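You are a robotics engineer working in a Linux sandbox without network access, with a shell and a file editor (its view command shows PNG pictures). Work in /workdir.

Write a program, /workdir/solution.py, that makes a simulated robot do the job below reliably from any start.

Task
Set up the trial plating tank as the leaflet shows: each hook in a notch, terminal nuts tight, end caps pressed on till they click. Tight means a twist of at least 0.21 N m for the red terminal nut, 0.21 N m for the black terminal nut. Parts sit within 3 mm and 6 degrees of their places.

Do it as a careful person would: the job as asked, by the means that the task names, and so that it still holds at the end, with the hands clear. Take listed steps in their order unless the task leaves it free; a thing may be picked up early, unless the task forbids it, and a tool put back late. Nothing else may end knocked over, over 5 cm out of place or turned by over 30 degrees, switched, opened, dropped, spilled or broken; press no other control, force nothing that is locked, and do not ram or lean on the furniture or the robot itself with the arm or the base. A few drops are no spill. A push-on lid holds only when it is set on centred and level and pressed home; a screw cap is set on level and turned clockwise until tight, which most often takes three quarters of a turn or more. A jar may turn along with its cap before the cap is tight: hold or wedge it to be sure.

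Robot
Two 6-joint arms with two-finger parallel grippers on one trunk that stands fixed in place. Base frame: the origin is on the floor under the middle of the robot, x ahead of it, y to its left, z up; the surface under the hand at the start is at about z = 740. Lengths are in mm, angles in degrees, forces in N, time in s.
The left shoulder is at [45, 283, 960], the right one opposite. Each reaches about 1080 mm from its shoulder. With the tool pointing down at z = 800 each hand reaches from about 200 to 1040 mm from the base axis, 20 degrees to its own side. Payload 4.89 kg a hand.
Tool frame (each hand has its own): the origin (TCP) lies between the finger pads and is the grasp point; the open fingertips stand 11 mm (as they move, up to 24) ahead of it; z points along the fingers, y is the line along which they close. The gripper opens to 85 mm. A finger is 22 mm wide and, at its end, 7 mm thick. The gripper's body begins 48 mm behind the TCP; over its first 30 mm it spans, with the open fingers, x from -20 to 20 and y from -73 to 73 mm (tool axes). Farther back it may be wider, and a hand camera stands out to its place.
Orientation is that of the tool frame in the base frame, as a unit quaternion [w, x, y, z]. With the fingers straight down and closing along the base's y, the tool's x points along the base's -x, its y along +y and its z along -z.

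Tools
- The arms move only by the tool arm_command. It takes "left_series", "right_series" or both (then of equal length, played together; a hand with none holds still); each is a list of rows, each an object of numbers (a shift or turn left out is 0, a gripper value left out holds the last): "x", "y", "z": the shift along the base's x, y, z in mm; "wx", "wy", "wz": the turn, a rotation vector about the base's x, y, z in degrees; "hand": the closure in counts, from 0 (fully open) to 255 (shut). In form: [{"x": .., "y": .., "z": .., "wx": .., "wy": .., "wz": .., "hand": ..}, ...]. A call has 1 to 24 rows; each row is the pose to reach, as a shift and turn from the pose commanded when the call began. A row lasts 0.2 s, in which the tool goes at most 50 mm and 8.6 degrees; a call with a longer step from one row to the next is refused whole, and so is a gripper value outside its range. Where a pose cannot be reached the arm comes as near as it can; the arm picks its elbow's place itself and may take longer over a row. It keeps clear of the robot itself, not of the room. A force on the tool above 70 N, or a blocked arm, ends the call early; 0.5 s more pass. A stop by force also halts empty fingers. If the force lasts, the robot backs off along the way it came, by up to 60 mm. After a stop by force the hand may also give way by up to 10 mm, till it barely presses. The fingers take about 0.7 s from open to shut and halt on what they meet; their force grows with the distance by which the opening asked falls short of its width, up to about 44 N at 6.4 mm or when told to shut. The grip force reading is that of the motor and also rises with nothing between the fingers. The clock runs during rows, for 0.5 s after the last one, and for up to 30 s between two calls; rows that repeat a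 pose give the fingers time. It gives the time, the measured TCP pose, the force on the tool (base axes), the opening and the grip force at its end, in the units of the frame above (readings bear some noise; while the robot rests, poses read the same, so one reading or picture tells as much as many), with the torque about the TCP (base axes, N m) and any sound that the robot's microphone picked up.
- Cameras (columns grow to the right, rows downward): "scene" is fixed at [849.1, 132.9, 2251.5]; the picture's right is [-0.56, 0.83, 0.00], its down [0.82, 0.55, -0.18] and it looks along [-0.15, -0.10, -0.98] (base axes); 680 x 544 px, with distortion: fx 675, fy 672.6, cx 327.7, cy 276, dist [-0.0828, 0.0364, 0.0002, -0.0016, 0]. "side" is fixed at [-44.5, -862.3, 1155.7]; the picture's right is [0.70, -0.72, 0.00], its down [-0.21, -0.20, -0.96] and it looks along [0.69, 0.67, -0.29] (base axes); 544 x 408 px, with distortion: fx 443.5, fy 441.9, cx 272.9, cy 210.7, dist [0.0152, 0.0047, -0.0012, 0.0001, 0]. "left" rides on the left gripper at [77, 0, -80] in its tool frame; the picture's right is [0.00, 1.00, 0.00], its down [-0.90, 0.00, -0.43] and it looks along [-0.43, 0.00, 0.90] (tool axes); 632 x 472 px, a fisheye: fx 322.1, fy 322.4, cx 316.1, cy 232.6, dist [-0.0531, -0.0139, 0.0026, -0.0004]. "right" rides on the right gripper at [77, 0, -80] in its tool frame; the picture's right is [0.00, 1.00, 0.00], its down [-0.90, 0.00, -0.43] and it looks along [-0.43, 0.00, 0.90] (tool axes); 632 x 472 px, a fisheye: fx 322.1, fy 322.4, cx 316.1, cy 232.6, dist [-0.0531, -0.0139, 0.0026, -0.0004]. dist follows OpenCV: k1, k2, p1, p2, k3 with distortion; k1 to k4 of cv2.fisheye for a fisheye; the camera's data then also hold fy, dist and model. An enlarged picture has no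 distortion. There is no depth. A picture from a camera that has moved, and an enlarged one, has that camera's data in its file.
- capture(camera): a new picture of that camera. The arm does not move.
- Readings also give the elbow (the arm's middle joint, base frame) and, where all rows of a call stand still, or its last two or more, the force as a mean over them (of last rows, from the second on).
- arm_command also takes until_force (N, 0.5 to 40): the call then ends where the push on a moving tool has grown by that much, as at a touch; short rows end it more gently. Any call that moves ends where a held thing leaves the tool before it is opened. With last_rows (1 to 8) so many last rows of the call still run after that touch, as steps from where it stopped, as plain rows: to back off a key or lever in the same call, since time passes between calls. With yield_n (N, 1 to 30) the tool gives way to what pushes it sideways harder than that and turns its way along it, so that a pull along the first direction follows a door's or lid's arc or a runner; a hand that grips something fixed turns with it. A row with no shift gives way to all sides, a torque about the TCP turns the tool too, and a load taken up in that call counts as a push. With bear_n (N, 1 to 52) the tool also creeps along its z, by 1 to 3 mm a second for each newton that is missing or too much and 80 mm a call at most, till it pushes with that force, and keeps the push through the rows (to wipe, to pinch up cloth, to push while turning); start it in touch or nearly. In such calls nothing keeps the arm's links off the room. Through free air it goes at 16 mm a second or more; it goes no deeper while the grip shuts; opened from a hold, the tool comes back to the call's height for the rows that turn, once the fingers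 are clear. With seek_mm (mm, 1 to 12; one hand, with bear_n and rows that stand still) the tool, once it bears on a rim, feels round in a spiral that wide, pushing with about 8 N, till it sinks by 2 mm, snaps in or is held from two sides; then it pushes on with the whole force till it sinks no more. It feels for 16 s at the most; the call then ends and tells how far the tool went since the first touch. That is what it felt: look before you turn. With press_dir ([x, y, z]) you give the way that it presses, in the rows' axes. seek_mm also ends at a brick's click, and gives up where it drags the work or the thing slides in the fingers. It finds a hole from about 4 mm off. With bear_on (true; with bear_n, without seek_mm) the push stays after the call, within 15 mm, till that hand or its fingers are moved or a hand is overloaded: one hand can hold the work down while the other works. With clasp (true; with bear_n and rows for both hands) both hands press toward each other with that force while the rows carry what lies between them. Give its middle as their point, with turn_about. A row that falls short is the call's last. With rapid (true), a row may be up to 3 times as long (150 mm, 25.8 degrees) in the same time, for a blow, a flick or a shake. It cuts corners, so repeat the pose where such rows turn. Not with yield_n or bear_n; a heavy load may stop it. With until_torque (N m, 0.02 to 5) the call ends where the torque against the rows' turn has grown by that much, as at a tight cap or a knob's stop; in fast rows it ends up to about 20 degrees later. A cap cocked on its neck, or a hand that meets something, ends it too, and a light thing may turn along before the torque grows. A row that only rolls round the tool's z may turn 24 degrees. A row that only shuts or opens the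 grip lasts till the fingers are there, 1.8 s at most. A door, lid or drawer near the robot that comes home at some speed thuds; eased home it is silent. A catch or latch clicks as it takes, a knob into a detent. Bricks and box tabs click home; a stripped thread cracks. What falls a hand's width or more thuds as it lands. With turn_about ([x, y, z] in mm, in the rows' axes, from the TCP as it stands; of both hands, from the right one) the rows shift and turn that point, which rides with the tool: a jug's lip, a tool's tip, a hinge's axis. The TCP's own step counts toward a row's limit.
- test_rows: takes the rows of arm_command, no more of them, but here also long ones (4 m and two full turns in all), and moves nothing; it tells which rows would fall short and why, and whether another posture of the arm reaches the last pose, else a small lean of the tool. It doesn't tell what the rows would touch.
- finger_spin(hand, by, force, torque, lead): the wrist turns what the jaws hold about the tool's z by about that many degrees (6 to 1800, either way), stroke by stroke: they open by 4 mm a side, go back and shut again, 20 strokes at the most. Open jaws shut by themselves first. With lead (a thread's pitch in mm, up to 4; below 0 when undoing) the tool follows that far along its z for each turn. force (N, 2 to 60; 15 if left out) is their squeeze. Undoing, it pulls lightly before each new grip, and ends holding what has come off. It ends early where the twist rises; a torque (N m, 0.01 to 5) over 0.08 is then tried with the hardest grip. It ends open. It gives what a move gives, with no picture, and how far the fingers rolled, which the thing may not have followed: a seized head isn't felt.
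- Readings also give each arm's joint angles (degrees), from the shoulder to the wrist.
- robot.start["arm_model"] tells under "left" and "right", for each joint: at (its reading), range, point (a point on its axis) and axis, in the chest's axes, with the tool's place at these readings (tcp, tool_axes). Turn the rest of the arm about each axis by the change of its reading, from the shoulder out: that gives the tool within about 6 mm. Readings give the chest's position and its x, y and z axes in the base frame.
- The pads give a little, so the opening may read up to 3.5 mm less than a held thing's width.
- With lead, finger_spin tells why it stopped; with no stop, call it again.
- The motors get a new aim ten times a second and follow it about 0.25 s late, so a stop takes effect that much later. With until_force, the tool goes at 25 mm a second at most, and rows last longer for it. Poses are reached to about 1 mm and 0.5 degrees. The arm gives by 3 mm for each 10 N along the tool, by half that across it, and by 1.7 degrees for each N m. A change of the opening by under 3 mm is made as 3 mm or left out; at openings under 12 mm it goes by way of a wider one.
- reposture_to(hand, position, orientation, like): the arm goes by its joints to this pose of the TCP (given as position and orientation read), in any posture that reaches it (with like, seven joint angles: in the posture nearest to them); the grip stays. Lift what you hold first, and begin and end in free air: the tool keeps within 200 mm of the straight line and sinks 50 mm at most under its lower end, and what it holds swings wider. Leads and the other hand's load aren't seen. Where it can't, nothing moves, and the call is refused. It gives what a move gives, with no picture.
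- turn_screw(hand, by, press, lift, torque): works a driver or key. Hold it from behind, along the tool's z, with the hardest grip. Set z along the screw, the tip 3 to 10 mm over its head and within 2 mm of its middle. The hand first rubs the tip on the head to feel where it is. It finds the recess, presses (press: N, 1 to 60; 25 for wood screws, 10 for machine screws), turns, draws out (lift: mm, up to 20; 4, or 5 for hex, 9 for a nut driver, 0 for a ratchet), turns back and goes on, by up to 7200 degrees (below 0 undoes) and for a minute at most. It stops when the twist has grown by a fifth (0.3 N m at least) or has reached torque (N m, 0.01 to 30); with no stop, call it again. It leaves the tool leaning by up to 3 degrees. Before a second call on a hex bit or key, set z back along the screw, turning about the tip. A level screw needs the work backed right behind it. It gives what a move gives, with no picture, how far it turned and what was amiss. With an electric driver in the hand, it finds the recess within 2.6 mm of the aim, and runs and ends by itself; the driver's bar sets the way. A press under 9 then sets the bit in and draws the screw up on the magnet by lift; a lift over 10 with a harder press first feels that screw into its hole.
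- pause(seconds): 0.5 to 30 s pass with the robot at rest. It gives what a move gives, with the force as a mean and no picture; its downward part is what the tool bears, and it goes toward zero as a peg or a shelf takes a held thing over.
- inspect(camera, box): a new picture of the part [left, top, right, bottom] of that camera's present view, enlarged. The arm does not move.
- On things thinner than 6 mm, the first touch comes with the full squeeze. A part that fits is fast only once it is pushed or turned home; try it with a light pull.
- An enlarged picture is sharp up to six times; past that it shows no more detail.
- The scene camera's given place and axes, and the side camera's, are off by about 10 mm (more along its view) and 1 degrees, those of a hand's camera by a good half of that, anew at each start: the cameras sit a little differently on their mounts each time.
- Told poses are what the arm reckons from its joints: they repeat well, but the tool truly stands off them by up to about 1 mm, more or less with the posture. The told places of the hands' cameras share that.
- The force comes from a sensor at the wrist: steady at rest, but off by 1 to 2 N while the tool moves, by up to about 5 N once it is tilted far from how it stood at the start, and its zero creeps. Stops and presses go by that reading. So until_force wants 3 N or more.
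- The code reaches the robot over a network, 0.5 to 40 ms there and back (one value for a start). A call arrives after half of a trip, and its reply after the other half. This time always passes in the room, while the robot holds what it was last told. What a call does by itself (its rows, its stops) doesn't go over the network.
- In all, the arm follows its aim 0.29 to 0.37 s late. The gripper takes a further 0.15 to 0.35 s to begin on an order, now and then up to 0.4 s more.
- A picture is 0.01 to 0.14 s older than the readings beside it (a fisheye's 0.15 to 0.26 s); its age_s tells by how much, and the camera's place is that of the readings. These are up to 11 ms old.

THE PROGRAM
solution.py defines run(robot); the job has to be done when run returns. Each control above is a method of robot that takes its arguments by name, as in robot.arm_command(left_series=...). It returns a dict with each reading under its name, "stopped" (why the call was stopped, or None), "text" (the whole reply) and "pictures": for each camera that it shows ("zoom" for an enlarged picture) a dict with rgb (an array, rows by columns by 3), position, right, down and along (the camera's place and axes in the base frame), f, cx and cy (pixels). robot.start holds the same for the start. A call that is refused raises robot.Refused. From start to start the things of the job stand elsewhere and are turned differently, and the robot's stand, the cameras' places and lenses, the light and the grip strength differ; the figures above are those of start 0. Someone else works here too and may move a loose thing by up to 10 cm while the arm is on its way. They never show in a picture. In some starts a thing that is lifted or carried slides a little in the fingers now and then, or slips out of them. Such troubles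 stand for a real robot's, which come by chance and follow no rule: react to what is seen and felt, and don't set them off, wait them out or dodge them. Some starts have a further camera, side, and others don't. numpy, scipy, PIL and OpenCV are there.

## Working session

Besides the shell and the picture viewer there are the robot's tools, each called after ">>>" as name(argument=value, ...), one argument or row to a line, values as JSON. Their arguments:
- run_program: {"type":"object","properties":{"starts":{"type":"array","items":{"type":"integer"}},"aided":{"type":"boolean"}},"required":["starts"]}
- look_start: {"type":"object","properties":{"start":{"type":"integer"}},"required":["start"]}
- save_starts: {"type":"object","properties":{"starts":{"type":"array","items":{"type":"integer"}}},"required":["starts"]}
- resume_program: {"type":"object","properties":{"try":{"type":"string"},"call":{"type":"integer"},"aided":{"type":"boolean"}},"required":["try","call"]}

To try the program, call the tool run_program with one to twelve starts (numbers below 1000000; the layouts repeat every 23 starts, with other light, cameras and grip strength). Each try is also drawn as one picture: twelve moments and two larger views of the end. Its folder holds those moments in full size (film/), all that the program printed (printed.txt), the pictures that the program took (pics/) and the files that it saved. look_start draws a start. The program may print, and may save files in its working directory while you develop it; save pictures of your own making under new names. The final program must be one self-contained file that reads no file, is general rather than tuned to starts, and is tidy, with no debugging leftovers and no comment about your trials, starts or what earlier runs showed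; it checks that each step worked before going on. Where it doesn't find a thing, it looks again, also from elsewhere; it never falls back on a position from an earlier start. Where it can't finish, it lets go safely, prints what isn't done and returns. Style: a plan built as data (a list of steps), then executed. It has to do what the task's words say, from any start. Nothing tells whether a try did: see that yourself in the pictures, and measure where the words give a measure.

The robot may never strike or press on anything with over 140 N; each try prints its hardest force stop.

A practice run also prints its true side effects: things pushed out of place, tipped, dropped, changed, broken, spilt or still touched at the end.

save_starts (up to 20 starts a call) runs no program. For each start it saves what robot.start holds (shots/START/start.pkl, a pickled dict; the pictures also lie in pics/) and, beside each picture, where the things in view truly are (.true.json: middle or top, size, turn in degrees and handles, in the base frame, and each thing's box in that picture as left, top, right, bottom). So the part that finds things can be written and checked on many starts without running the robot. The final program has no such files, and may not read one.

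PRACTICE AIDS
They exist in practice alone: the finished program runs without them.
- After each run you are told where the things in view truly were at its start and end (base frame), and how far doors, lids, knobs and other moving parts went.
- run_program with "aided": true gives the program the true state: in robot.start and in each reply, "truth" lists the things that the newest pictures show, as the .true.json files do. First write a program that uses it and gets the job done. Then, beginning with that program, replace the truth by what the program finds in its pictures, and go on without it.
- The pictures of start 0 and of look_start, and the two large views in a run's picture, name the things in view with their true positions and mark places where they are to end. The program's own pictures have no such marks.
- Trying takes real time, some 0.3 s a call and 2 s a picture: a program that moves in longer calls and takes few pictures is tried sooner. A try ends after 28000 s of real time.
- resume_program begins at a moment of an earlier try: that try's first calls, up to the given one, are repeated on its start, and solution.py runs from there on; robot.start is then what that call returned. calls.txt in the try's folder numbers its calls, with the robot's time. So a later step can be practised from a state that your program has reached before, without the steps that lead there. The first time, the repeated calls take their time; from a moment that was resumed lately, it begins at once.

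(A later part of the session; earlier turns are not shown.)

```bash
cd /workdir && cat src/40_arm.py
```

```text
# ---------------------------------------------------------------------------------------------
# An arm: its build, its moves and its camera
# ---------------------------------------------------------------------------------------------

UPPER_ARM, FOREARM, WRIST_OFFSET, WRIST_LINK, TOOL_LENGTH = 425.0, 392.0, 133.3, 100.0, 242.0
DOWN = np.diag([-1.0, 1.0, -1.0])
MOUNT = pose(frame((-0.4305, 0, 0.9026), EY), (77, 0, -80))
WIDE_OPEN, STAND_OFF, LINKS = 85.0, 70.0, 14
COUNTS = ((0, 18.4, 45.2, 85.2), (255, 200, 120, 0))
BODY_BALLS = np.array(
    [(0, 0, z, 39) for z in range(-115, -300, -25)] + [(0, 0, -TOOL_LENGTH, 50)]
    + [(x, y, -62, 14) for x in (-3, 3) for y in (-12, 0, 12)] + [(0, y, -84, 24) for y in (-22, 0, 22)]
    + [(-41, y, z, 16) for y in (-7, 7) for z in (-92, -108)] + [(82, 0, -98, 22), (62, 0, -104, 15), (45, 0, -108, 15)],
    float)


@cache
def gripper_balls(opening, fine=False):
    """Balls (x, y, z, radius in the tool frame) that fill the fingers, their links and the body."""
    h, tip = opening / 2, finger_reach(opening)
    elbow = [np.interp(opening, (0, 18, 45, 85), v) for v in ((55, 58, 61, 63), (-64, -68, -75, -88))]
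    links = [np.linspace(a, b, n) for a, b, n in (((h + 7.5, tip - 45), (12.5, -77), 5), (elbow, (35, -92), 3),
                                                  ((h + 7.5, tip - 45), (h + 27, tip - 50), 3),
                                                  ((h + 27, tip - 50), elbow, 5))]
    if fine:
        half = [(x, h + 3.5, tip - z, 3.5) for x in np.linspace(-7.5, 7.5, 4) for z in np.linspace(3.5, 35, 7)]
        half += [(x, h + y, tip - 1, 1) for x in np.linspace(-8, 8, 5) for y in (1, 6)]
        half += [(x, h + 9.5, tip - z, 4.3) for x in (-3, 3) for z in np.linspace(10, 42, 6)]
        half += [(x, y, z, 8.5) for x in (-13, 0, 13) for y, z in np.vstack(links)]
    else:
        half = [(x, h + 5, tip - z, 9) for x in (-5, 5) for z in (6, 18, 30)]
        half += [(0, y, z, 20) for y, z in (links[0][1], links[3][0], links[3][-1])]
    return np.vstack([half, np.array(half) * (1, -1, 1, 1), BODY_BALLS + (0, 0, 0, 3 * fine)])


class Arm:
    """rig holds the robot, the latest readings, the world and both arms. held is the part in the
    fingers, grip its pose in the tool frame and width its size between the pads; the grip is firm
    if it is known well enough to seat the part. claims are tool poses that the other arm keeps off."""

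    def __init__(self, rig, name):
        self.rig, self.name, self.side = rig, name, 1 if name == "right" else -1
        start = rig.robot.start
        self.base = np.add(start["chest position"], start["arm_model"][name]["point"][0])
        self.limits = np.delete(np.array(start["arm_model"][name]["range"]), 2, 0).T + [[6], [-6]]
        self.limits[1, 0], self.limits[0, 2], self.limits[:, 4] = 60, 14, (22, 158)
        self.lens = {key: value for key, value in start["pictures"][name].items() if key != "rgb"}
        self.mount, self.zeros = MOUNT, np.zeros(6)
        self.held, self.grip, self.width, self.firm, self.claims = None, None, 0.0, False, []
        self.home = pose(DOWN, (400, -560 * self.side, 1130))

    @property
    def other(self):
        return next(arm for arm in self.rig.arms if arm is not self)

    def reading(self, key):
        return np.array(self.rig.readings[f"{self.name}_{key}"], float)

    @property
    def opening(self):
        return float(self.reading("opening"))

    @property
    def holds(self):
        """Is there anything between the shut fingers?"""
        self.rig.rest()
        return self.opening > min(self.width / 3, 2)

    @property
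    def hand(self):
        return Thing("fingers", finger_shape(round(self.opening)), self.pose)

    @property
    def load(self):
        """The held part, at the pose that it has now."""
        return Thing(self.held.kind, self.held.shape, self.pose @ self.grip)

    @property
    def pose(self):
        R = Rotation.from_quat(self.reading("orientation"), scalar_first=True).as_matrix()
        return self.corrected(pose(R, self.reading("position")))

    def corrected(self, told):
        """Where the tool stands when the arm reckons it at this pose, given the errors of the joints' zeros."""
        return self.frames(self.solve(told) + self.zeros)[0]

    # --- kinematics, elbow up

    def solve(self, T):
        z = T[..., :3, 2]
        wrist = T[..., :3, 3] - TOOL_LENGTH * z - self.base
        swing = np.degrees(np.arctan2(wrist[..., 1], wrist[..., 0])
                           - self.side * np.arcsin(np.minimum(WRIST_OFFSET / norm(wrist[..., :2]), 1)))
        out, across = bearing(swing), bearing(swing + 90)
        link = unit(cross(z, across))
        r, h = ((wrist - WRIST_LINK * link) * out).sum(-1), wrist[..., 2] - WRIST_LINK * link[..., 2]
        elbow = np.arccos(np.clip((r * r + h * h - UPPER_ARM ** 2 - FOREARM ** 2) / (2 * UPPER_ARM * FOREARM), -1, 1))
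        lift = np.arctan2(r, h) - np.arctan2(FOREARM * np.sin(elbow), UPPER_ARM + FOREARM * np.cos(elbow))
        pitch = np.degrees(lift + elbow - np.arctan2((link * out).sum(-1), link[..., 2])) + 90
        roll = np.degrees(np.arctan2((link * T[..., :3, 1]).sum(-1), -(link * T[..., :3, 0]).sum(-1)))
        return np.stack([self.side * swing, np.degrees(lift), np.degrees(elbow), (pitch + 76) % 360 - 76,
                         angle_between(z, self.side * across), self.side * roll], -1)

    def joints(self, T):
        """Joint angles for tool poses; NaN where they are out of reach."""
        q = self.solve(T)
        return np.where(((q > self.limits[0]) & (q < self.limits[1])).all(-1, keepdims=True), q, np.nan)

    def reaches(self, T):
        return np.isfinite(self.joints(T)[..., 0])

    def frames(self, q):
        """Tool poses for joint angles, and balls (centres, radii) that fill the arm's links."""
        out, inward = bearing(self.side * q[..., 0]), self.side * bearing(self.side * q[..., 0] + 90)

        def leaning(degrees):
            return out * np.sin(np.radians(degrees))[..., None] + EZ * np.cos(np.radians(degrees))[..., None]

        elbow = self.base + UPPER_ARM * leaning(q[..., 1])
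        knuckle = elbow + FOREARM * leaning(q[..., 1] + q[..., 2])
        pitch = q[..., 1] + q[..., 2] - q[..., 3] + 90
        link, joint = leaning(pitch), knuckle + WRIST_OFFSET * inward
        lean, roll = np.radians(q[..., 4:5]), np.radians(self.side * q[..., 5:])
        z = inward * np.cos(lean) + leaning(pitch + 90) * np.sin(lean)
        x = -link * np.cos(roll) - cross(z, link) * np.sin(roll)
        balls = [(elbow + (knuckle - elbow) * s, 72 - 16 * s) for s in np.linspace(0, 1, 8)]
        balls += [(elbow + 138 * inward, 70), (knuckle - 25 * inward, 54), (knuckle + 60 * inward, 46), (joint, 50),
                  (joint - 30 * link, 46), (joint + 50 * link, 44)]
        centres, radii = zip(*balls)
        return pose(frame(z, x), joint + WRIST_LINK * link + TOOL_LENGTH * z), np.stack(centres, -2), np.array(radii)

    def balls(self, q, opening=None, load=True):
        """Coarse balls over the whole arm and what it holds."""
        T, links, radii = self.frames(q)
        local = gripper_balls(round(self.opening) if opening is None else opening)
        if self.held and load:
            skin = apply(self.grip, self.held.shape.sparse_skin)
            local = np.vstack([local, np.c_[skin, np.full(len(skin), 3.0)]])
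        return np.concatenate([links, apply(T, local[:, :3])], -2), np.r_[radii, local[:, 3]]

    @property
    def angles(self):
        return self.solve(self.pose)

    def clearance(self, q, mind_other=True, opening=None, skip=None, links_only=False):
        """How far the arm stays off everything at these joint angles; negative if out of reach.
        With things to skip, what it holds is left out too."""
        result, valid = np.full(len(q), -99.0), np.isfinite(q[:, 0])
        if valid.any():
            centres, radii = self.frames(q[valid])[1:] if links_only else self.balls(q[valid], opening, skip is None)
            gap = np.minimum(self.rig.world.clearance(centres, radii, skip or ()), (centres[:, 9:, 0] - radii[9:] - 90).min(1))
            if mind_other:
                gap = np.minimum(gap, self.off_other(centres, radii))
            result[valid] = gap
        return result

    def off_other(self, centres, radii):
        """How far sets of balls stay off the other arm."""
        others, sizes = self.other.balls(self.other.solve(np.array([self.other.pose, *self.other.claims])))
        apart = np.min([(cdist(centres.reshape(-1, 3), one) - sizes).min(1) for one in others], 0)
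        return (apart.reshape(len(centres), -1) - radii).min(1)

    # --- moves

    def command(self, rows, **options):
        reply = self.rig.call("arm_command", **{f"{self.name}_series": rows}, **options)
        return reply["stopped"]

    def follow(self, poses, **options):
        """Go through the poses, a row each. Tells why the arm stopped early, if it did."""
        for first in range(0, len(poses), 24):
            here = self.pose
            rows = [dict(zip(("x", "y", "z", "wx", "wy", "wz"),
                             np.r_[T[:3, 3] - here[:3, 3], rotvec(T[:3, :3] @ here[:3, :3].T)].tolist()))
                    for T in poses[first:first + 24]]
            stopped = self.command(rows, **options)
            if stopped:
                return stopped
        return None

    def miss(self, T):
        return differ(T, self.pose)

    def glide(self, poses):
        stopped = self.follow(poses)
        if stopped or max(self.miss(poses[-1])) > 6:
            raise Setback(f"the {self.name} arm did not get there ({stopped})")

    def line(self, T, step=30.0):
        self.glide(between(self.pose, T, step, 7))

    def feel(self, poses, force):
        """Go slowly through the poses until the tool meets something. Gives what is left of the way."""
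        stopped = self.follow(poses, until_force=force)
        if stopped and "was asked" not in stopped:
            raise Setback(f"the {self.name} arm was {stopped}")
        return self.miss(poses[-1])[0]

    def creep(self, T, force, step=5.0):
        return self.feel(between(self.pose, T, step, 2), force)

    def relax(self):
        """Give way till the tool no longer pushes."""
        self.command([{}] * 6, yield_n=3)

    def back_off(self):
        self.creep(self.pose @ shift(z=-STAND_OFF), 12)

    def settle(self, T, within=0.3):
        """Take out what is left of the way to T."""
        for _ in range(3):
            distance, angle = self.miss(T)
            if distance < within and angle < within / 2:
                return
            self.line(T)

    def sweep(self, a, b, step=15.0):
        """Joint angles from a to b, so close that no part of the tool goes much over step at a time."""
        q = np.linspace(a, b, 12)
        T = self.frames(q)[0]
        turns = norm(rotvec(T[1:, :3, :3] @ np.swapaxes(T[:-1, :3, :3], 1, 2)))
        count = np.maximum(norm(np.diff(T[:, :3, 3], axis=0)), 5.5 * turns).max() * 11 / step
        return np.linspace(a, b, int(count) + 2)[1:]

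    def round_tank(self, T):
        """The tool, turned as at T, at places that put the held part round the tank and over its height."""
        if not self.held:
            return []
        places = apply(self.rig.world.tank.pose, [(x, y, 0) for x in (-190, 0, 190) for y in (-180, -20, 140) if x or y != -20])
        part = Thing(self.held.kind, self.held.shape, T @ self.grip)
        places[:, 2] = part.middle[2] + max(0, self.rig.world.top + POST_TOP + 45 - part.skin[:, 2].min())
        return moved(T, places - part.middle)

    def roadmap(self, goal, ends, margin):
        """Free joint angles, the two ends first, and the cost of going from each to each. A held
        part had better stay over the open bench."""
        random, spots = self.rig.random, [pose(DOWN, (x, y * self.side, 1130)) for x in (400, 550) for y in (-500, -250, 0)]
        for T in (self.pose, goal):
            spots += [moved(T, (-back, 0, up)) for up in (0, 40, 100, 200) for back in (0, 100) if up or back]
            spots += [moved(T, (-200, 0, 300)), T @ shift(z=-50), T @ shift(z=-130), *self.round_tank(T)]
            spots += list(moved(T, random.normal((0, 0, 30), 35, (30 * (margin < 6), 3))))
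        nodes = np.vstack([self.joints(np.array(spots)), ends.mean(0) + random.normal(0, 30, (40, 6)),
                           *(end + random.normal(0, 12, (10, 6)) for end in ends)])
        nodes = nodes[((nodes > self.limits[0]) & (nodes < self.limits[1])).all(1)]
        nodes = np.vstack([ends, nodes[self.clearance(nodes) > margin]])
        cost = cdist(*[nodes * (1, 1, 1, 0.6, 0.6, 0.4)] * 2) + 3
        if self.held:
            middles = self.frames(np.linspace(nodes[:, None], nodes, 8))[0] @ self.grip @ shift(*self.held.shape.middle)
            cost *= 1 + 5 * self.rig.world.perilous(middles[..., :3, 3]).mean(0)
        return nodes, cost

    def route(self, goal):
        """Joint angles to pass on a free way to the goal: the shortest path through a lazily tested roadmap."""
        ends = np.array([self.angles, self.joints(goal)])
        if not np.isfinite(ends).all():
            raise Setback(f"the {self.name} arm cannot reach that")
        for margin in np.minimum((20, 8, 5, 3), self.clearance(ends).min()) - 1.5:
            (nodes, cost), free = self.roadmap(goal, ends, margin), set()
            for _ in range(200):
                length, before = dijkstra(cost, indices=0, return_predecessors=True)
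                if not np.isfinite(length[1]):
                    break
                path = [1]
                while path[0]:
                    path.insert(0, before[path[0]])
                for a, b in zip(path, path[1:]):
                    if (a, b) not in free and self.clearance(self.sweep(nodes[a], nodes[b])).min() < margin:
                        cost[a, b] = cost[b, a] = np.inf
                        break
                    free.add((a, b))
                else:
                    return nodes[path]
        raise Setback(f"no free way for the {self.name} arm")

    def travel(self, goal):
        """Go to a pose round whatever is in the way; the other arm makes room if its hand is empty."""
        if not self.other.held and self.crowds(goal):
            self.other.park()
        self.go_by(self.route(goal))

    def go_by(self, path):
        legs = [self.sweep(a, b, 32 if self.held else 42) for a, b in zip(path, path[1:])]
        self.glide(self.frames(np.vstack([np.vstack([leg, leg[-1:]]) for leg in legs])[:-1])[0])

    def crowds(self, goal):
        return self.reaches(goal) and self.off_other(*self.balls(self.sweep(self.angles, self.joints(goal), 60))).min() < 120

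    @property
    def parked(self):
        return max(self.miss(self.home)) < 10

    def park(self):
        """Get out of the way, if there is a free way to do so."""
        if not self.parked:
            with suppress(Setback):
                self.go_by(self.route(self.home))

    def spread(self, opening):
        self.command([{"hand": float(np.round(np.interp(opening, *COUNTS)))}])

    # --- pictures

    def picture(self, points=None, margin=10.0, window=(150, 130, 482, 136)):
        """An enlarged picture round the points, or else of a wide window that leaves the fingers out."""
        if points is not None:
            p = apply(inverse(self.pose @ self.mount), points)
            off_axis = np.arctan2(norm(p[:, :2]), p[:, 2])[:, None]
            bent = off_axis * np.polyval([*self.lens["dist"][::-1], 1], off_axis ** 2)
            pixels = unit(p[:, :2]) * bent * self.lens["f"] + (self.lens["cx"], self.lens["cy"])
            middle, half = (pixels.max(0) + pixels.min(0)) / 2, np.maximum(np.ptp(pixels, axis=0) / 2 + margin, 50)
            half = np.minimum(half, 190)
            middle = np.clip(middle, half, np.array([631, 471]) - half)
            window = [*(middle - half), *(middle + half)]
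        self.rig.rest()
        picture = self.rig.robot.inspect(camera=self.name, box=[int(v) for v in window])["pictures"]["zoom"]
        axes = frame(picture["along"], picture["right"])
        view = View(picture, self.name, pose(axes @ MOUNT[:3, :3].T, self.reading("position")))
        view.blinds = [self.hand, self.other.hand]
        self.place(view)
        return view

    def place(self, view):
        view.blinds[0].pose = self.corrected(view.told)
        view.pose = view.blinds[0].pose @ self.mount

    def aimed(self, eyes, targets, headings, above=8.0):
        """Tool poses with the camera at the eyes and the targets that far above its axis; the
        tops of the pictures lie away from the headings."""
        down = bearing(headings) + 0.5 * EZ
        along = unit(targets - eyes)
        camera = pose(frame(along, cross(down, along)), eyes) @ turn(EX, -above)
        return camera @ inverse(self.mount)


class Rig:
    def __init__(self, robot):
        self.robot, self.readings, self.rested, self.heard = robot, robot.start, True, ""
        self.world, self.random = World(), np.random.default_rng(0)
        self.arms = [Arm(self, name) for name in HANDS]

    def call(self, name, **arguments):
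        try:
            self.readings = getattr(self.robot, name)(**arguments)
        except self.robot.Refused as refusal:
            raise Setback(f"{name} was refused: {refusal}") from None
        self.rested, self.heard = name == "pause", self.heard + str(self.readings.get("heard") or "")
        return self.readings

    def rest(self):
        """Let the arms come to a standstill, so that a picture and its readings agree."""
        if not self.rested:
            self.call("pause", seconds=0.5)
```

```bash
cd /workdir && cat src/80_work.py; cat src/75_room.py
```

```text
# ---------------------------------------------------------------------------------------------
# Carrying the moves out
# ---------------------------------------------------------------------------------------------

MOVES_PER_STEP = 40
NUT_TORQUE, NUT_PITCH = 0.3, 1.25
ENTERED = {"red nut": 11.5, "black nut": 11.5, "cap": 5.5, "panel": 3.5, "anode": 3.5}


def probes(kind, height):
    """Sideways shifts to try when a part is stopped at a height over its seat."""
    if kind in HANGERS:
        return np.outer((0, 1, -1, 2, -2), 1.2 * EY if height > 9 else 2 * EX)
    return np.vstack([0 * EZ, 1.5 * bearing(np.arange(0, 360, 90)), 2.7 * bearing(np.arange(30, 390, 60))])


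class Worker:
    def __init__(self, rig, scout):
        self.rig, self.scout, self.world = rig, scout, rig.world
        self.inspector, self.dead_ends, self.hitches, self.unseated = Inspector(rig, scout), 0, 0, 0
        self.actions = {"pick": self.pick, "pass": self.hand_over, "rest": self.put_down, "seat": self.seat, "slide": self.slide}

    @property
    def carrier(self):
        return next((arm for arm in self.rig.arms if arm.held), None)

    @property
    def displaced(self):
        return [thing for thing in self.world.things if thing.home is not None]

    @property
    def baffled(self):
        """Have so many moves failed that things are hardly as they are thought to be?"""
        return self.hitches >= 4

    @cached_property
    def cramped(self):
        return [part for part in self.world.loose if hemmed_in(self.rig, part)]

    def done(self, step):
        if step is CLEAR:
            return not any(part in self.world.things and not part.rests for part in self.cramped)
        return not self.displaced if step is TIDY else any(thing.seat is step for thing in self.world.things)

    def do(self, step):
        """Make moves until a step is done, and any before it that have come undone. A move that
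        fails is mistrusted from then on."""
        trouble, self.dead_ends, self.hitches, moves = "too many moves", 0, 0, 0
        while moves < MOVES_PER_STEP + 8 * self.unseated:
            move, moves = NO_MOVE, moves + 1
            try:
                self.mind_load()
                if self.done(step) and not self.carrier:
                    return
                due = next(one for one in PLAN if one is step or one.kind and not self.done(one))
                move = uncovering(self.rig, self.next_move(due))
                if move.action:
                    self.actions[move.action](move, due)
            except Setback as setback:
                trouble = setback
                if move.action:
                    move.part.failed.append(move.hold)
                    dropped = self.carrier and not self.carrier.holds
                    self.hitches += 0 if dropped else 2 if move.action == "seat" else 1
        raise Impasse(f"{step.label}: {trouble}")

    def next_move(self, step):
        arm = self.carrier
        if arm:
            seats = arm.firm and arm.held.kind == step.kind and not (self.done(step) or self.world.strays or self.baffled)
            return Planner(self.rig, arm.held, step if seats else None).onward(arm, inverse(arm.grip), arm.width)
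        if step is CLEAR:
            part = next(part for part in self.cramped if part in self.world.things and not part.rests)
            move = making_room(self.rig, part)
            if not move.action or len(part.failed) > 5:
                self.cramped.remove(part)
            return move
        if step is TIDY:
            return cheapest(sliding(self.rig, fixture, fixture.home) for fixture in self.displaced)
        if self.baffled:
            self.hitches = 0
            self.scout.take_stock(step.place)
        parts = [part for part in self.world.loose if part.kind == step.kind]
        for part in parts:
            if part.kind not in SMALL and self.inspector.sits(part.pose, step):
                part.seat = step
                return NO_MOVE
        if self.world.strays:
            parts = self.world.strays
            best = cheapest(fishing(self.rig, part, step) for part in parts)
        else:
            best = cheapest(Planner(self.rig, part, step).picking() for part in parts)
            if best.cost > COSTLY:
                best = next((move for move in (making_room(self.rig, part) for part in parts) if move.action), best)
        if not best.action:
            self.look_again(step.kind, parts)
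        return best

    def look_again(self, kind, parts):
        """No move was found: see whether the parts lie otherwise than thought, or find further ones."""
        self.dead_ends += 1
        if self.dead_ends > 3:
            raise Impasse(f"no {kind} can be got at" if parts else f"no further {kind} was found")
        for part in parts:
            self.scout.confirm(part)
        if kind in self.scout.missing():
            self.scout.search(kind, self.world.tank.middle)

    def mind_load(self):
        """Notice a part that has slipped, and look for it if it has left the fingers."""
        arm = self.carrier
        if arm and not arm.holds:
            part, arm.held = arm.load, None
            arm.back_off()
            arm.spread(WIDE_OPEN)
            self.scout.search(part.kind, part.middle)
        elif arm and abs(arm.opening - arm.width) > 4:
            arm.width, arm.firm = round(arm.opening), False

    def wind_up(self):
        """Put down what is in hand, put back what was slid aside, and take the hands away."""
        with suppress(Impasse):
            self.do(TIDY)
        for arm in 2 * self.rig.arms:
            arm.park()

    # --- taking hold and letting go

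    def approach(self, move):
        move.arm.other.park()
        move.arm.spread(move.width + move.gape)
        move.arm.travel(move.part.pose @ move.hold @ shift(z=-STAND_OFF))

    def take(self, move, T):
        """Go in from the stand-off and close the fingers on the part at its pose, or come out again."""
        arm, tool = move.arm, T @ move.hold
        arm.settle(tool @ shift(z=-STAND_OFF))
        left = arm.creep(tool, 8, 4)
        if (arm.creep(tool, 4, 1) if 1 < left < 8 else left) < 2.5:
            arm.spread(0)
            if (1 if move.skewed else move.width - 3.5) < arm.opening < move.width + 3:
                arm.width = round(arm.opening) if move.skewed else move.width
                return
            arm.spread(move.width + move.gape)
        arm.creep(tool @ shift(z=-STAND_OFF), 15)
        raise Setback(f"the fingers did not get hold of the {move.part.kind}")

    def note_grip(self, move, T):
        """The part that was at this pose is now held, midway between the pads."""
        arm = move.arm
        arm.held, arm.grip, arm.firm = move.part, inverse(arm.pose) @ T, not move.skewed
        arm.grip[1, 3] = inverse(move.hold)[1, 3]

    def let_go(self, arm, gape):
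        """Open the fingers and draw them back. Gives the part, which stays where it is."""
        part, arm.held = arm.held, None
        part.pose = arm.pose @ arm.grip
        self.world.things.append(part)
        arm.spread(arm.width + gape)
        arm.back_off()
        return part

    def regauge(self, arm, arms=None, guesses=()):
        """Measure the grip afresh. Tells whether it is as the last move was planned for."""
        before = arm.load.pose
        views = self.inspector.pictures(arms or self.inspector.post_watcher(arm), arm.load)
        if not self.inspector.gauge(arm, views, guesses):
            arm.firm = False
            return False
        return alike(before, arm.load.pose)

    # --- the moves

    def pick(self, move, step):
        arm, part = move.arm, move.part
        self.approach(move)
        if not self.inspector.sight(arm, part) and not part.confirmed:
            part.confirmed = self.scout.confirm(part)
            if not (part.confirmed and alike(part.pose, move.pose, 8, 180)):
                self.scout.mind_rack(move.pose[:3, 3])
            return
        part.confirmed = False
        if not alike(part.pose, move.pose, 5, 12):
            return
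        try:
            self.take(move, part.pose)
            self.draw_out(move, step)
        except Setback:
            if not arm.held:
                self.scout.mind_rack(part.middle)
                self.scout.confirm(part)
            raise
        if arm.held and (move.skewed or not self.inspector.unshifted(arm)):
            self.regauge(arm, guesses=[arm.load.pose @ squared(move.hold, arm.width)])

    def draw_out(self, move, step):
        """Take the gripped part along its way out; if it sticks, put it back. A cap that sticks on
        its peg is fast, and a nut that sticks on its post has only to be tightened."""
        arm, part = move.arm, move.part
        self.world.things.remove(part)
        self.note_grip(move, part.pose)
        if part.seat:
            self.unfasten(arm)
        way = [arm.pose]
        for corner in moved(way[0], move.way_out):
            if arm.creep(corner, 12) > 4:
                for T in way[::-1]:
                    arm.creep(T, 8)
                fast = part.kind in SMALL and part.kind == step.kind and self.inspector.on_post(part, step)
                if fast and part.kind in NUTS:
                    self.tighten(arm, part.pose, 0)
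                self.let_go(arm, GAPE if fast else move.gape)
                if not fast:
                    raise Setback(f"the {part.kind} did not come free")
                part.pose, part.seat = self.world.tank.pose @ shift(*step.place), step
                return
            way.append(corner)

    def unfasten(self, arm):
        """Free the gripped part of its seat: a cap is pulled off and a nut unscrewed."""
        arm.held.seat, self.unseated = None, min(self.unseated + 1, 30)
        if arm.held.kind == "cap":
            arm.creep(moved(arm.pose, 25 * EZ), 40, 2)
        for _ in range(4 if arm.held.kind in NUTS else 0):
            self.rig.call("finger_spin", hand=arm.name, by=-1050, force=40, torque=1, lead=-NUT_PITCH)
            if arm.opening < arm.width + 1:
                break
        arm.spread(0)

    def hand_over(self, move, step):
        taker, giver = move.arm, move.arm.other
        taker.spread(move.width + GAPE)
        giver.travel(move.pose @ inverse(giver.grip))
        taker.travel(move.pose @ move.hold @ shift(z=-STAND_OFF))
        if self.regauge(giver, [giver, taker]):
            T = giver.load.pose
            self.take(move, T)
            self.note_grip(move, T)
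            giver.held = None
            giver.spread(giver.width + GAPE)
            giver.back_off()

    def put_down(self, move, step):
        arm = move.arm
        arm.other.park()
        arm.travel(moved(move.pose, 60 * EZ) @ move.hold)
        if arm.firm and not self.inspector.unshifted(arm) and not self.regauge(arm):
            return
        arm.other.park()
        if arm.creep(moved(move.pose, 10 * EZ) @ move.hold, 5) < 3:
            arm.creep(moved(move.pose, -6 * EZ) @ move.hold, 4, 1.5)
        part = self.let_go(arm, GAPE)
        part.failed, part.rests = [], part.rests + 1
        self.scout.confirm(part)

    def slide(self, move, step):
        arm, fixture = move.arm, move.part
        self.approach(move)
        try:
            self.take(move, fixture.pose)
            grip = inverse(arm.pose) @ fixture.pose
            fixture.home = fixture.pose if fixture.home is None else fixture.home
            with suppress(Setback):
                arm.creep(move.pose @ inverse(grip), 40 if fixture.kind == "tank" else 25, 4)
            arm.relax()
            self.world.carry(fixture, pose(fixture.pose[:3, :3], [*(arm.pose @ grip)[:2, 3], fixture.pose[2, 3]]))
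            arm.spread(move.width + move.gape)
            arm.back_off()
        finally:
            self.scout.relocate(fixture)
        if alike(fixture.pose, fixture.home, 20, 10):
            fixture.home = None
        for part in self.world.loose:
            if (part.kind == step.kind or step is CLEAR and part in self.cramped) and fixture.distance(part.middle)[0] < 160:
                self.scout.confirm(part)

    def seat(self, move, step):
        arm, part, spot = move.arm, move.part, move.pose[:3, 3]
        hover, tool = moved(move.pose, (step.entry + HOVER) * EZ), move.pose @ move.hold
        arm.travel(hover @ move.hold)
        self.rig.heard, rolls = "", tool @ turn(EZ, np.arange(0, 360 if step.kind in NUTS else 1, 60))
        arm.claims = [*rolls[arm.reaches(rolls)], tool @ shift(z=-STAND_OFF), moved(tool, step.entry / 2 * EZ)]
        try:
            arms = self.inspector.post_watcher(arm, spot)
            seat = self.aim(arm, arms, move.pose, step)
            if seat is not None and step.kind in HANGERS:
                for height in (step.entry, 27):
                    arm.creep(moved(seat, height * EZ + 5 * seat[:3, 1]) @ inverse(arm.grip), 6)
                seat = self.aim(arm, arms, move.pose, step)
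            if seat is not None:
                seat = self.insert(arm, seat @ shift(y=-0.5 * (step.kind in HANGERS)), step, move.drop)
                self.finish(arm, arms, seat, move.pose, step)
        finally:
            arm.claims = []
            if arm.held and arm.holds and arm.load.pose[2, 3] < hover[2, 3] - 10:
                arm.creep(moved(arm.pose, (hover[2, 3] - arm.load.pose[2, 3]) * EZ), 15)

    # --- seating

    def aim(self, arm, arms, seat, step):
        """Measure the part in hand and its seat. Gives the pose that this arm has to bring the
        part to, or None if things have shifted so that the move must be planned anew."""
        tank, before = self.world.tank, arm.load.pose
        views = self.inspector.pictures(arms, arm.load, seat[:3, 3])
        drift = self.inspector.align(views, self.inspector.base(step), seat[:3, 3])
        if drift is None:
            self.scout.relocate(tank)
            return None
        if differ(drift @ seat, seat)[0] > 3:
            self.world.carry(tank, drift @ tank.pose)
            return None
        arm.firm = self.inspector.gauge(arm, views)
        if not (arm.firm and alike(before, arm.load.pose)):
            return None
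        if step.kind in SMALL and not self.inspector.verify(self.inspector.bar_at(step), views):
            return None
        if step.kind in SMALL:
            arm.grip = pose(frame(-EZ, arm.grip[:3, 0]), arm.grip[:3, 3])
        return drift @ seat

    def lower(self, arm, seat, step, drop):
        """Let the part straight down over a seat till it touches. Gives its height then."""
        hold, heights, bottom = inverse(arm.grip), [arm.load.pose[2, 3] - seat[2, 3]], drop or -2.5
        arm.settle(moved(seat, heights[0] * EZ) @ hold)
        while heights[-1] > bottom:
            near = heights[-1] < 24 or step.kind in INSTRUMENTS and -22 < heights[-1] - step.entry < 8
            heights.append(max(bottom, heights[-1] - (1.5 if near else 5)))
        arm.feel(moved(seat, np.outer(heights, EZ)) @ hold, 5)
        return arm.load.pose[2, 3] - seat[2, 3]

    def insert(self, arm, seat, step, drop):
        """Bring the part down into its seat, feeling round where it is stopped. Gives the seat as felt."""
        height, entered = self.lower(arm, seat, step, drop), max(ENTERED.get(step.kind, 6), drop + 1.5)
        while height > entered:
            for aside in probes(step.kind, height):
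                arm.line(moved(arm.pose, (seat[2, 3] + height + 4 - arm.load.pose[2, 3]) * EZ))
                reached = self.lower(arm, seat @ shift(*aside), step, drop)
                if reached < max(height - 3, entered):
                    seat, height = seat @ shift(*aside), reached
                    break
            else:
                arm.creep(moved(arm.pose, 30 * EZ), 15)
                raise Setback(f"the {step.kind} does not go into its seat")
        return seat

    def finish(self, arm, arms, felt, seat, step):
        """Fasten the part if need be, let go of it and check it."""
        if step.kind in NUTS:
            self.tighten(arm, felt, 1200)
        part = self.let_go(arm, GAPE if step.kind in NUTS else 10)
        if step.kind == "cap" and not self.press_home(arm, felt):
            self.scout.confirm(part)
            raise Setback("the cap did not click")
        part.pose, part.seat, part.failed, arm.claims = seat, step, [], []
        if step.kind not in SMALL:
            self.inspector.verify(part, self.inspector.pictures(arms, part, seat[:3, 3]))

    def tighten(self, arm, seat, least):
        """Screw the nut down till the twist is reached, with the tool on the post's axis from the
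        second stroke on. If that takes less than the least turn, it is cocked and is taken off again."""
        turn_made = 0
        for by in (150, 1050, 1050, 1050, 1050):
            reply = self.rig.call("finger_spin", hand=arm.name, by=by, force=20, torque=NUT_TORQUE, lead=NUT_PITCH)
            turn_made += reply["fingers rolled"]
            if "torque asked for" in (reply["stopped"] or ""):
                break
            arm.settle(pose(arm.pose[:3, :3], [*seat[:2, 3], arm.pose[2, 3]]), 0.6)
        else:
            self.scout.confirm(self.let_go(arm, GAPE))
            raise Setback("the nut did not get tight")
        if turn_made < least:
            self.rig.call("finger_spin", hand=arm.name, by=-turn_made - 360, force=30, lead=-NUT_PITCH)
            raise Setback("the nut went on askew")

    def press_home(self, arm, seat):
        """Press on the cap with the shut fingertips. Tells whether it has clicked."""
        above = arm.pose
        top = pose(above[:3, :3], seat[:3, 3] + EZ * (SHAPES["cap"].bounds[1, 2] + finger_reach(0)))
        arm.spread(0)
        arm.creep(moved(top, 7 * EZ), 5)
        for force in (28, 40):
            arm.creep(moved(top, -16 * EZ), force, 1)
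            arm.follow(between(arm.pose, moved(arm.pose, 5 * EZ)))
            if "snap" in self.rig.heard:
                break
        arm.follow(between(arm.pose, above, 30))
        return "snap" in self.rig.heard


# ---------------------------------------------------------------------------------------------
# Making room for a part that lies too cramped for a plain grip
# ---------------------------------------------------------------------------------------------

HANDLES = {  # where the fingertips go to pinch a fixture from above, the line of closing, the width
    "rack": [((x, y, 103), EY, 14) for x in (0, -45, 45) for y in (-33, 33)] + [((x, 0, 100), EX, 10) for x in (-113, 113)],
    "tank": [((0, -101.4, 106), EY, 5.8), ((0, 81.1, 113), EY, 47.1), ((-126, 0.7, 113), EX, 38), ((126, 0.7, 113), EX, 38)],
}
FAIR, COSTLY, SLIDE_COST = 10.0, 16.0, 3.0


def sliding(rig, fixture, goal):
    """The best way to slide a fixture to a pose. It had better not sweep anything along."""
    world, way, best = rig.world, goal[:3, 3] - fixture.pose[:3, 3], NO_MOVE
    riders, poses = world.riders(fixture), between(fixture.pose, goal, 10)
    skin, skip = apply(poses, fixture.shape.surface(4)), [fixture, *riders]
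    if (world.clearance(skin, 0, [*skip, *world.loose], 5, bench=False, clutter=False).min() < 2
            or skin[-1, :, 0].min() < min(max(300, world.front + 20), fixture.skin[:, 0].min() - 1) and goal is not fixture.home):
        return NO_MOVE
    swept = sum(fixture.shape.distance(apply(inverse(poses), part.skin)).min() < min(fixture.distance(part.skin).min(), 1) - 1.5
                for part in world.loose if part not in riders)
    cost = SLIDE_COST + norm(way) / 100 + 3 * swept + 5 * world.snags(skin, 3).any() + (fixture.kind == "tank")
    for (tip, axis, width), flip, arm in itertools.product(HANDLES[fixture.kind], SIDES, rig.arms):
        hold = pose(frame(-EZ, cross(flip * axis, -EZ)), tip + EZ * finger_reach(width))
        effort = (strain(arm, fixture.pose[None] @ hold, width + 10, None, [fixture])[0]
                  + strain(arm, poses @ hold, width + 10, None, [*skip, *world.loose]).max()
                  + 5 * (1 - abs(unit(way) @ fixture.pose[:3, :3] @ axis)) + norm(cross(hold[:3, 3], axis)[2:]) / 100)
        best = cheapest([best, Move(cost + effort, "slide", fixture, arm, goal, hold, width, 10)])
    return best


def taking_out(rig, part):
    """The best way to pick a part up just to put it down in the open."""
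    move = Planner(rig, part).picking()
    return move if move.cost < FAIR else cheapest([move, Planner(rig, part, skewed=True).picking()])


def hemmed_in(rig, part):
    """Is a part so near the tank that it cannot be got at, whatever else is taken away?"""
    with rig.world.supposing([other for other in rig.world.loose if other is not part]):
        return rig.world.tank.distance(part.skin).min() < 70 and taking_out(rig, part).cost >= FAIR


def sliding_clear(rig, part, neighbours):
    """The best way to slide the rack or the tank so that a part can be got at, its neighbours aside."""
    world, best = rig.world, NO_MOVE
    slides = [sliding(rig, fixture, fixture.pose @ shift(*distance * way)) for fixture in world.all(*HANDLES)
              if fixture.distance(part.middle)[0] < 300 for way in bearing(np.arange(0, 360, 90)) for distance in (60, 110, 160)]
    for skewed in (False, True):
        for slide in sorted(slides, key=lambda move: move.cost):
            if slide.cost + REST_COST + 2 * skewed < best.cost:
                with world.supposing(neighbours):
                    world.carry(slide.part, slide.pose)
                    after = Planner(rig, part, skewed=skewed).picking().cost
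                best = cheapest([best, replace(slide, cost=slide.cost + after)])
    return best


def making_room(rig, part, waiting=()):
    """The best next move to get a cramped part into the open: take it with a skewed grip, take a
    neighbour away, or slide a fixture. The waiting parts are those that this one is in the way of."""
    world, best = rig.world, taking_out(rig, part)
    if best.cost < FAIR:
        return best
    gaps = {other: other.distance(part.skin).min() for other in world.loose if other is not part and other not in waiting}
    neighbours = sorted((other for other in gaps if gaps[other] < 90), key=gaps.get)
    if neighbours:
        with world.supposing(neighbours):
            alone = taking_out(rig, part).cost
        if alone < best.cost - 1:
            for other in neighbours:
                move = making_room(rig, other, (*waiting, part))
                if move.action:
                    return move
    slide = sliding_clear(rig, part, neighbours)
    return slide if slide.cost < best.cost + 1 else best


def uncovering(rig, move, waiting=()):
    """The move, unless its part has another lying on it: then the one that takes that away."""
    for other in rig.world.burdens(move.part) if move.action == "pick" else ():
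        first = NO_MOVE if other in waiting else taking_out(rig, other)
        if first.cost < COSTLY:
            return uncovering(rig, first, (*waiting, move.part))
    return move


def fishing(rig, part, step):
    """The best next move to get a part out of the tank or off it. What bars the way is taken off, the last first."""
    move = Planner(rig, part, step if part.kind == step.kind else None).picking()
    move = move if move.action else taking_out(rig, part)
    covers = [thing for one in PLAN[::-1] for thing in rig.world.all(*BARS, *SMALL, *HANGERS) if thing.seat is one]
    if move.action or not covers:
        return move
    with rig.world.supposing(covers):
        worthwhile = taking_out(rig, part).action
    return Planner(rig, covers[0]).picking() if worthwhile else NO_MOVE
```

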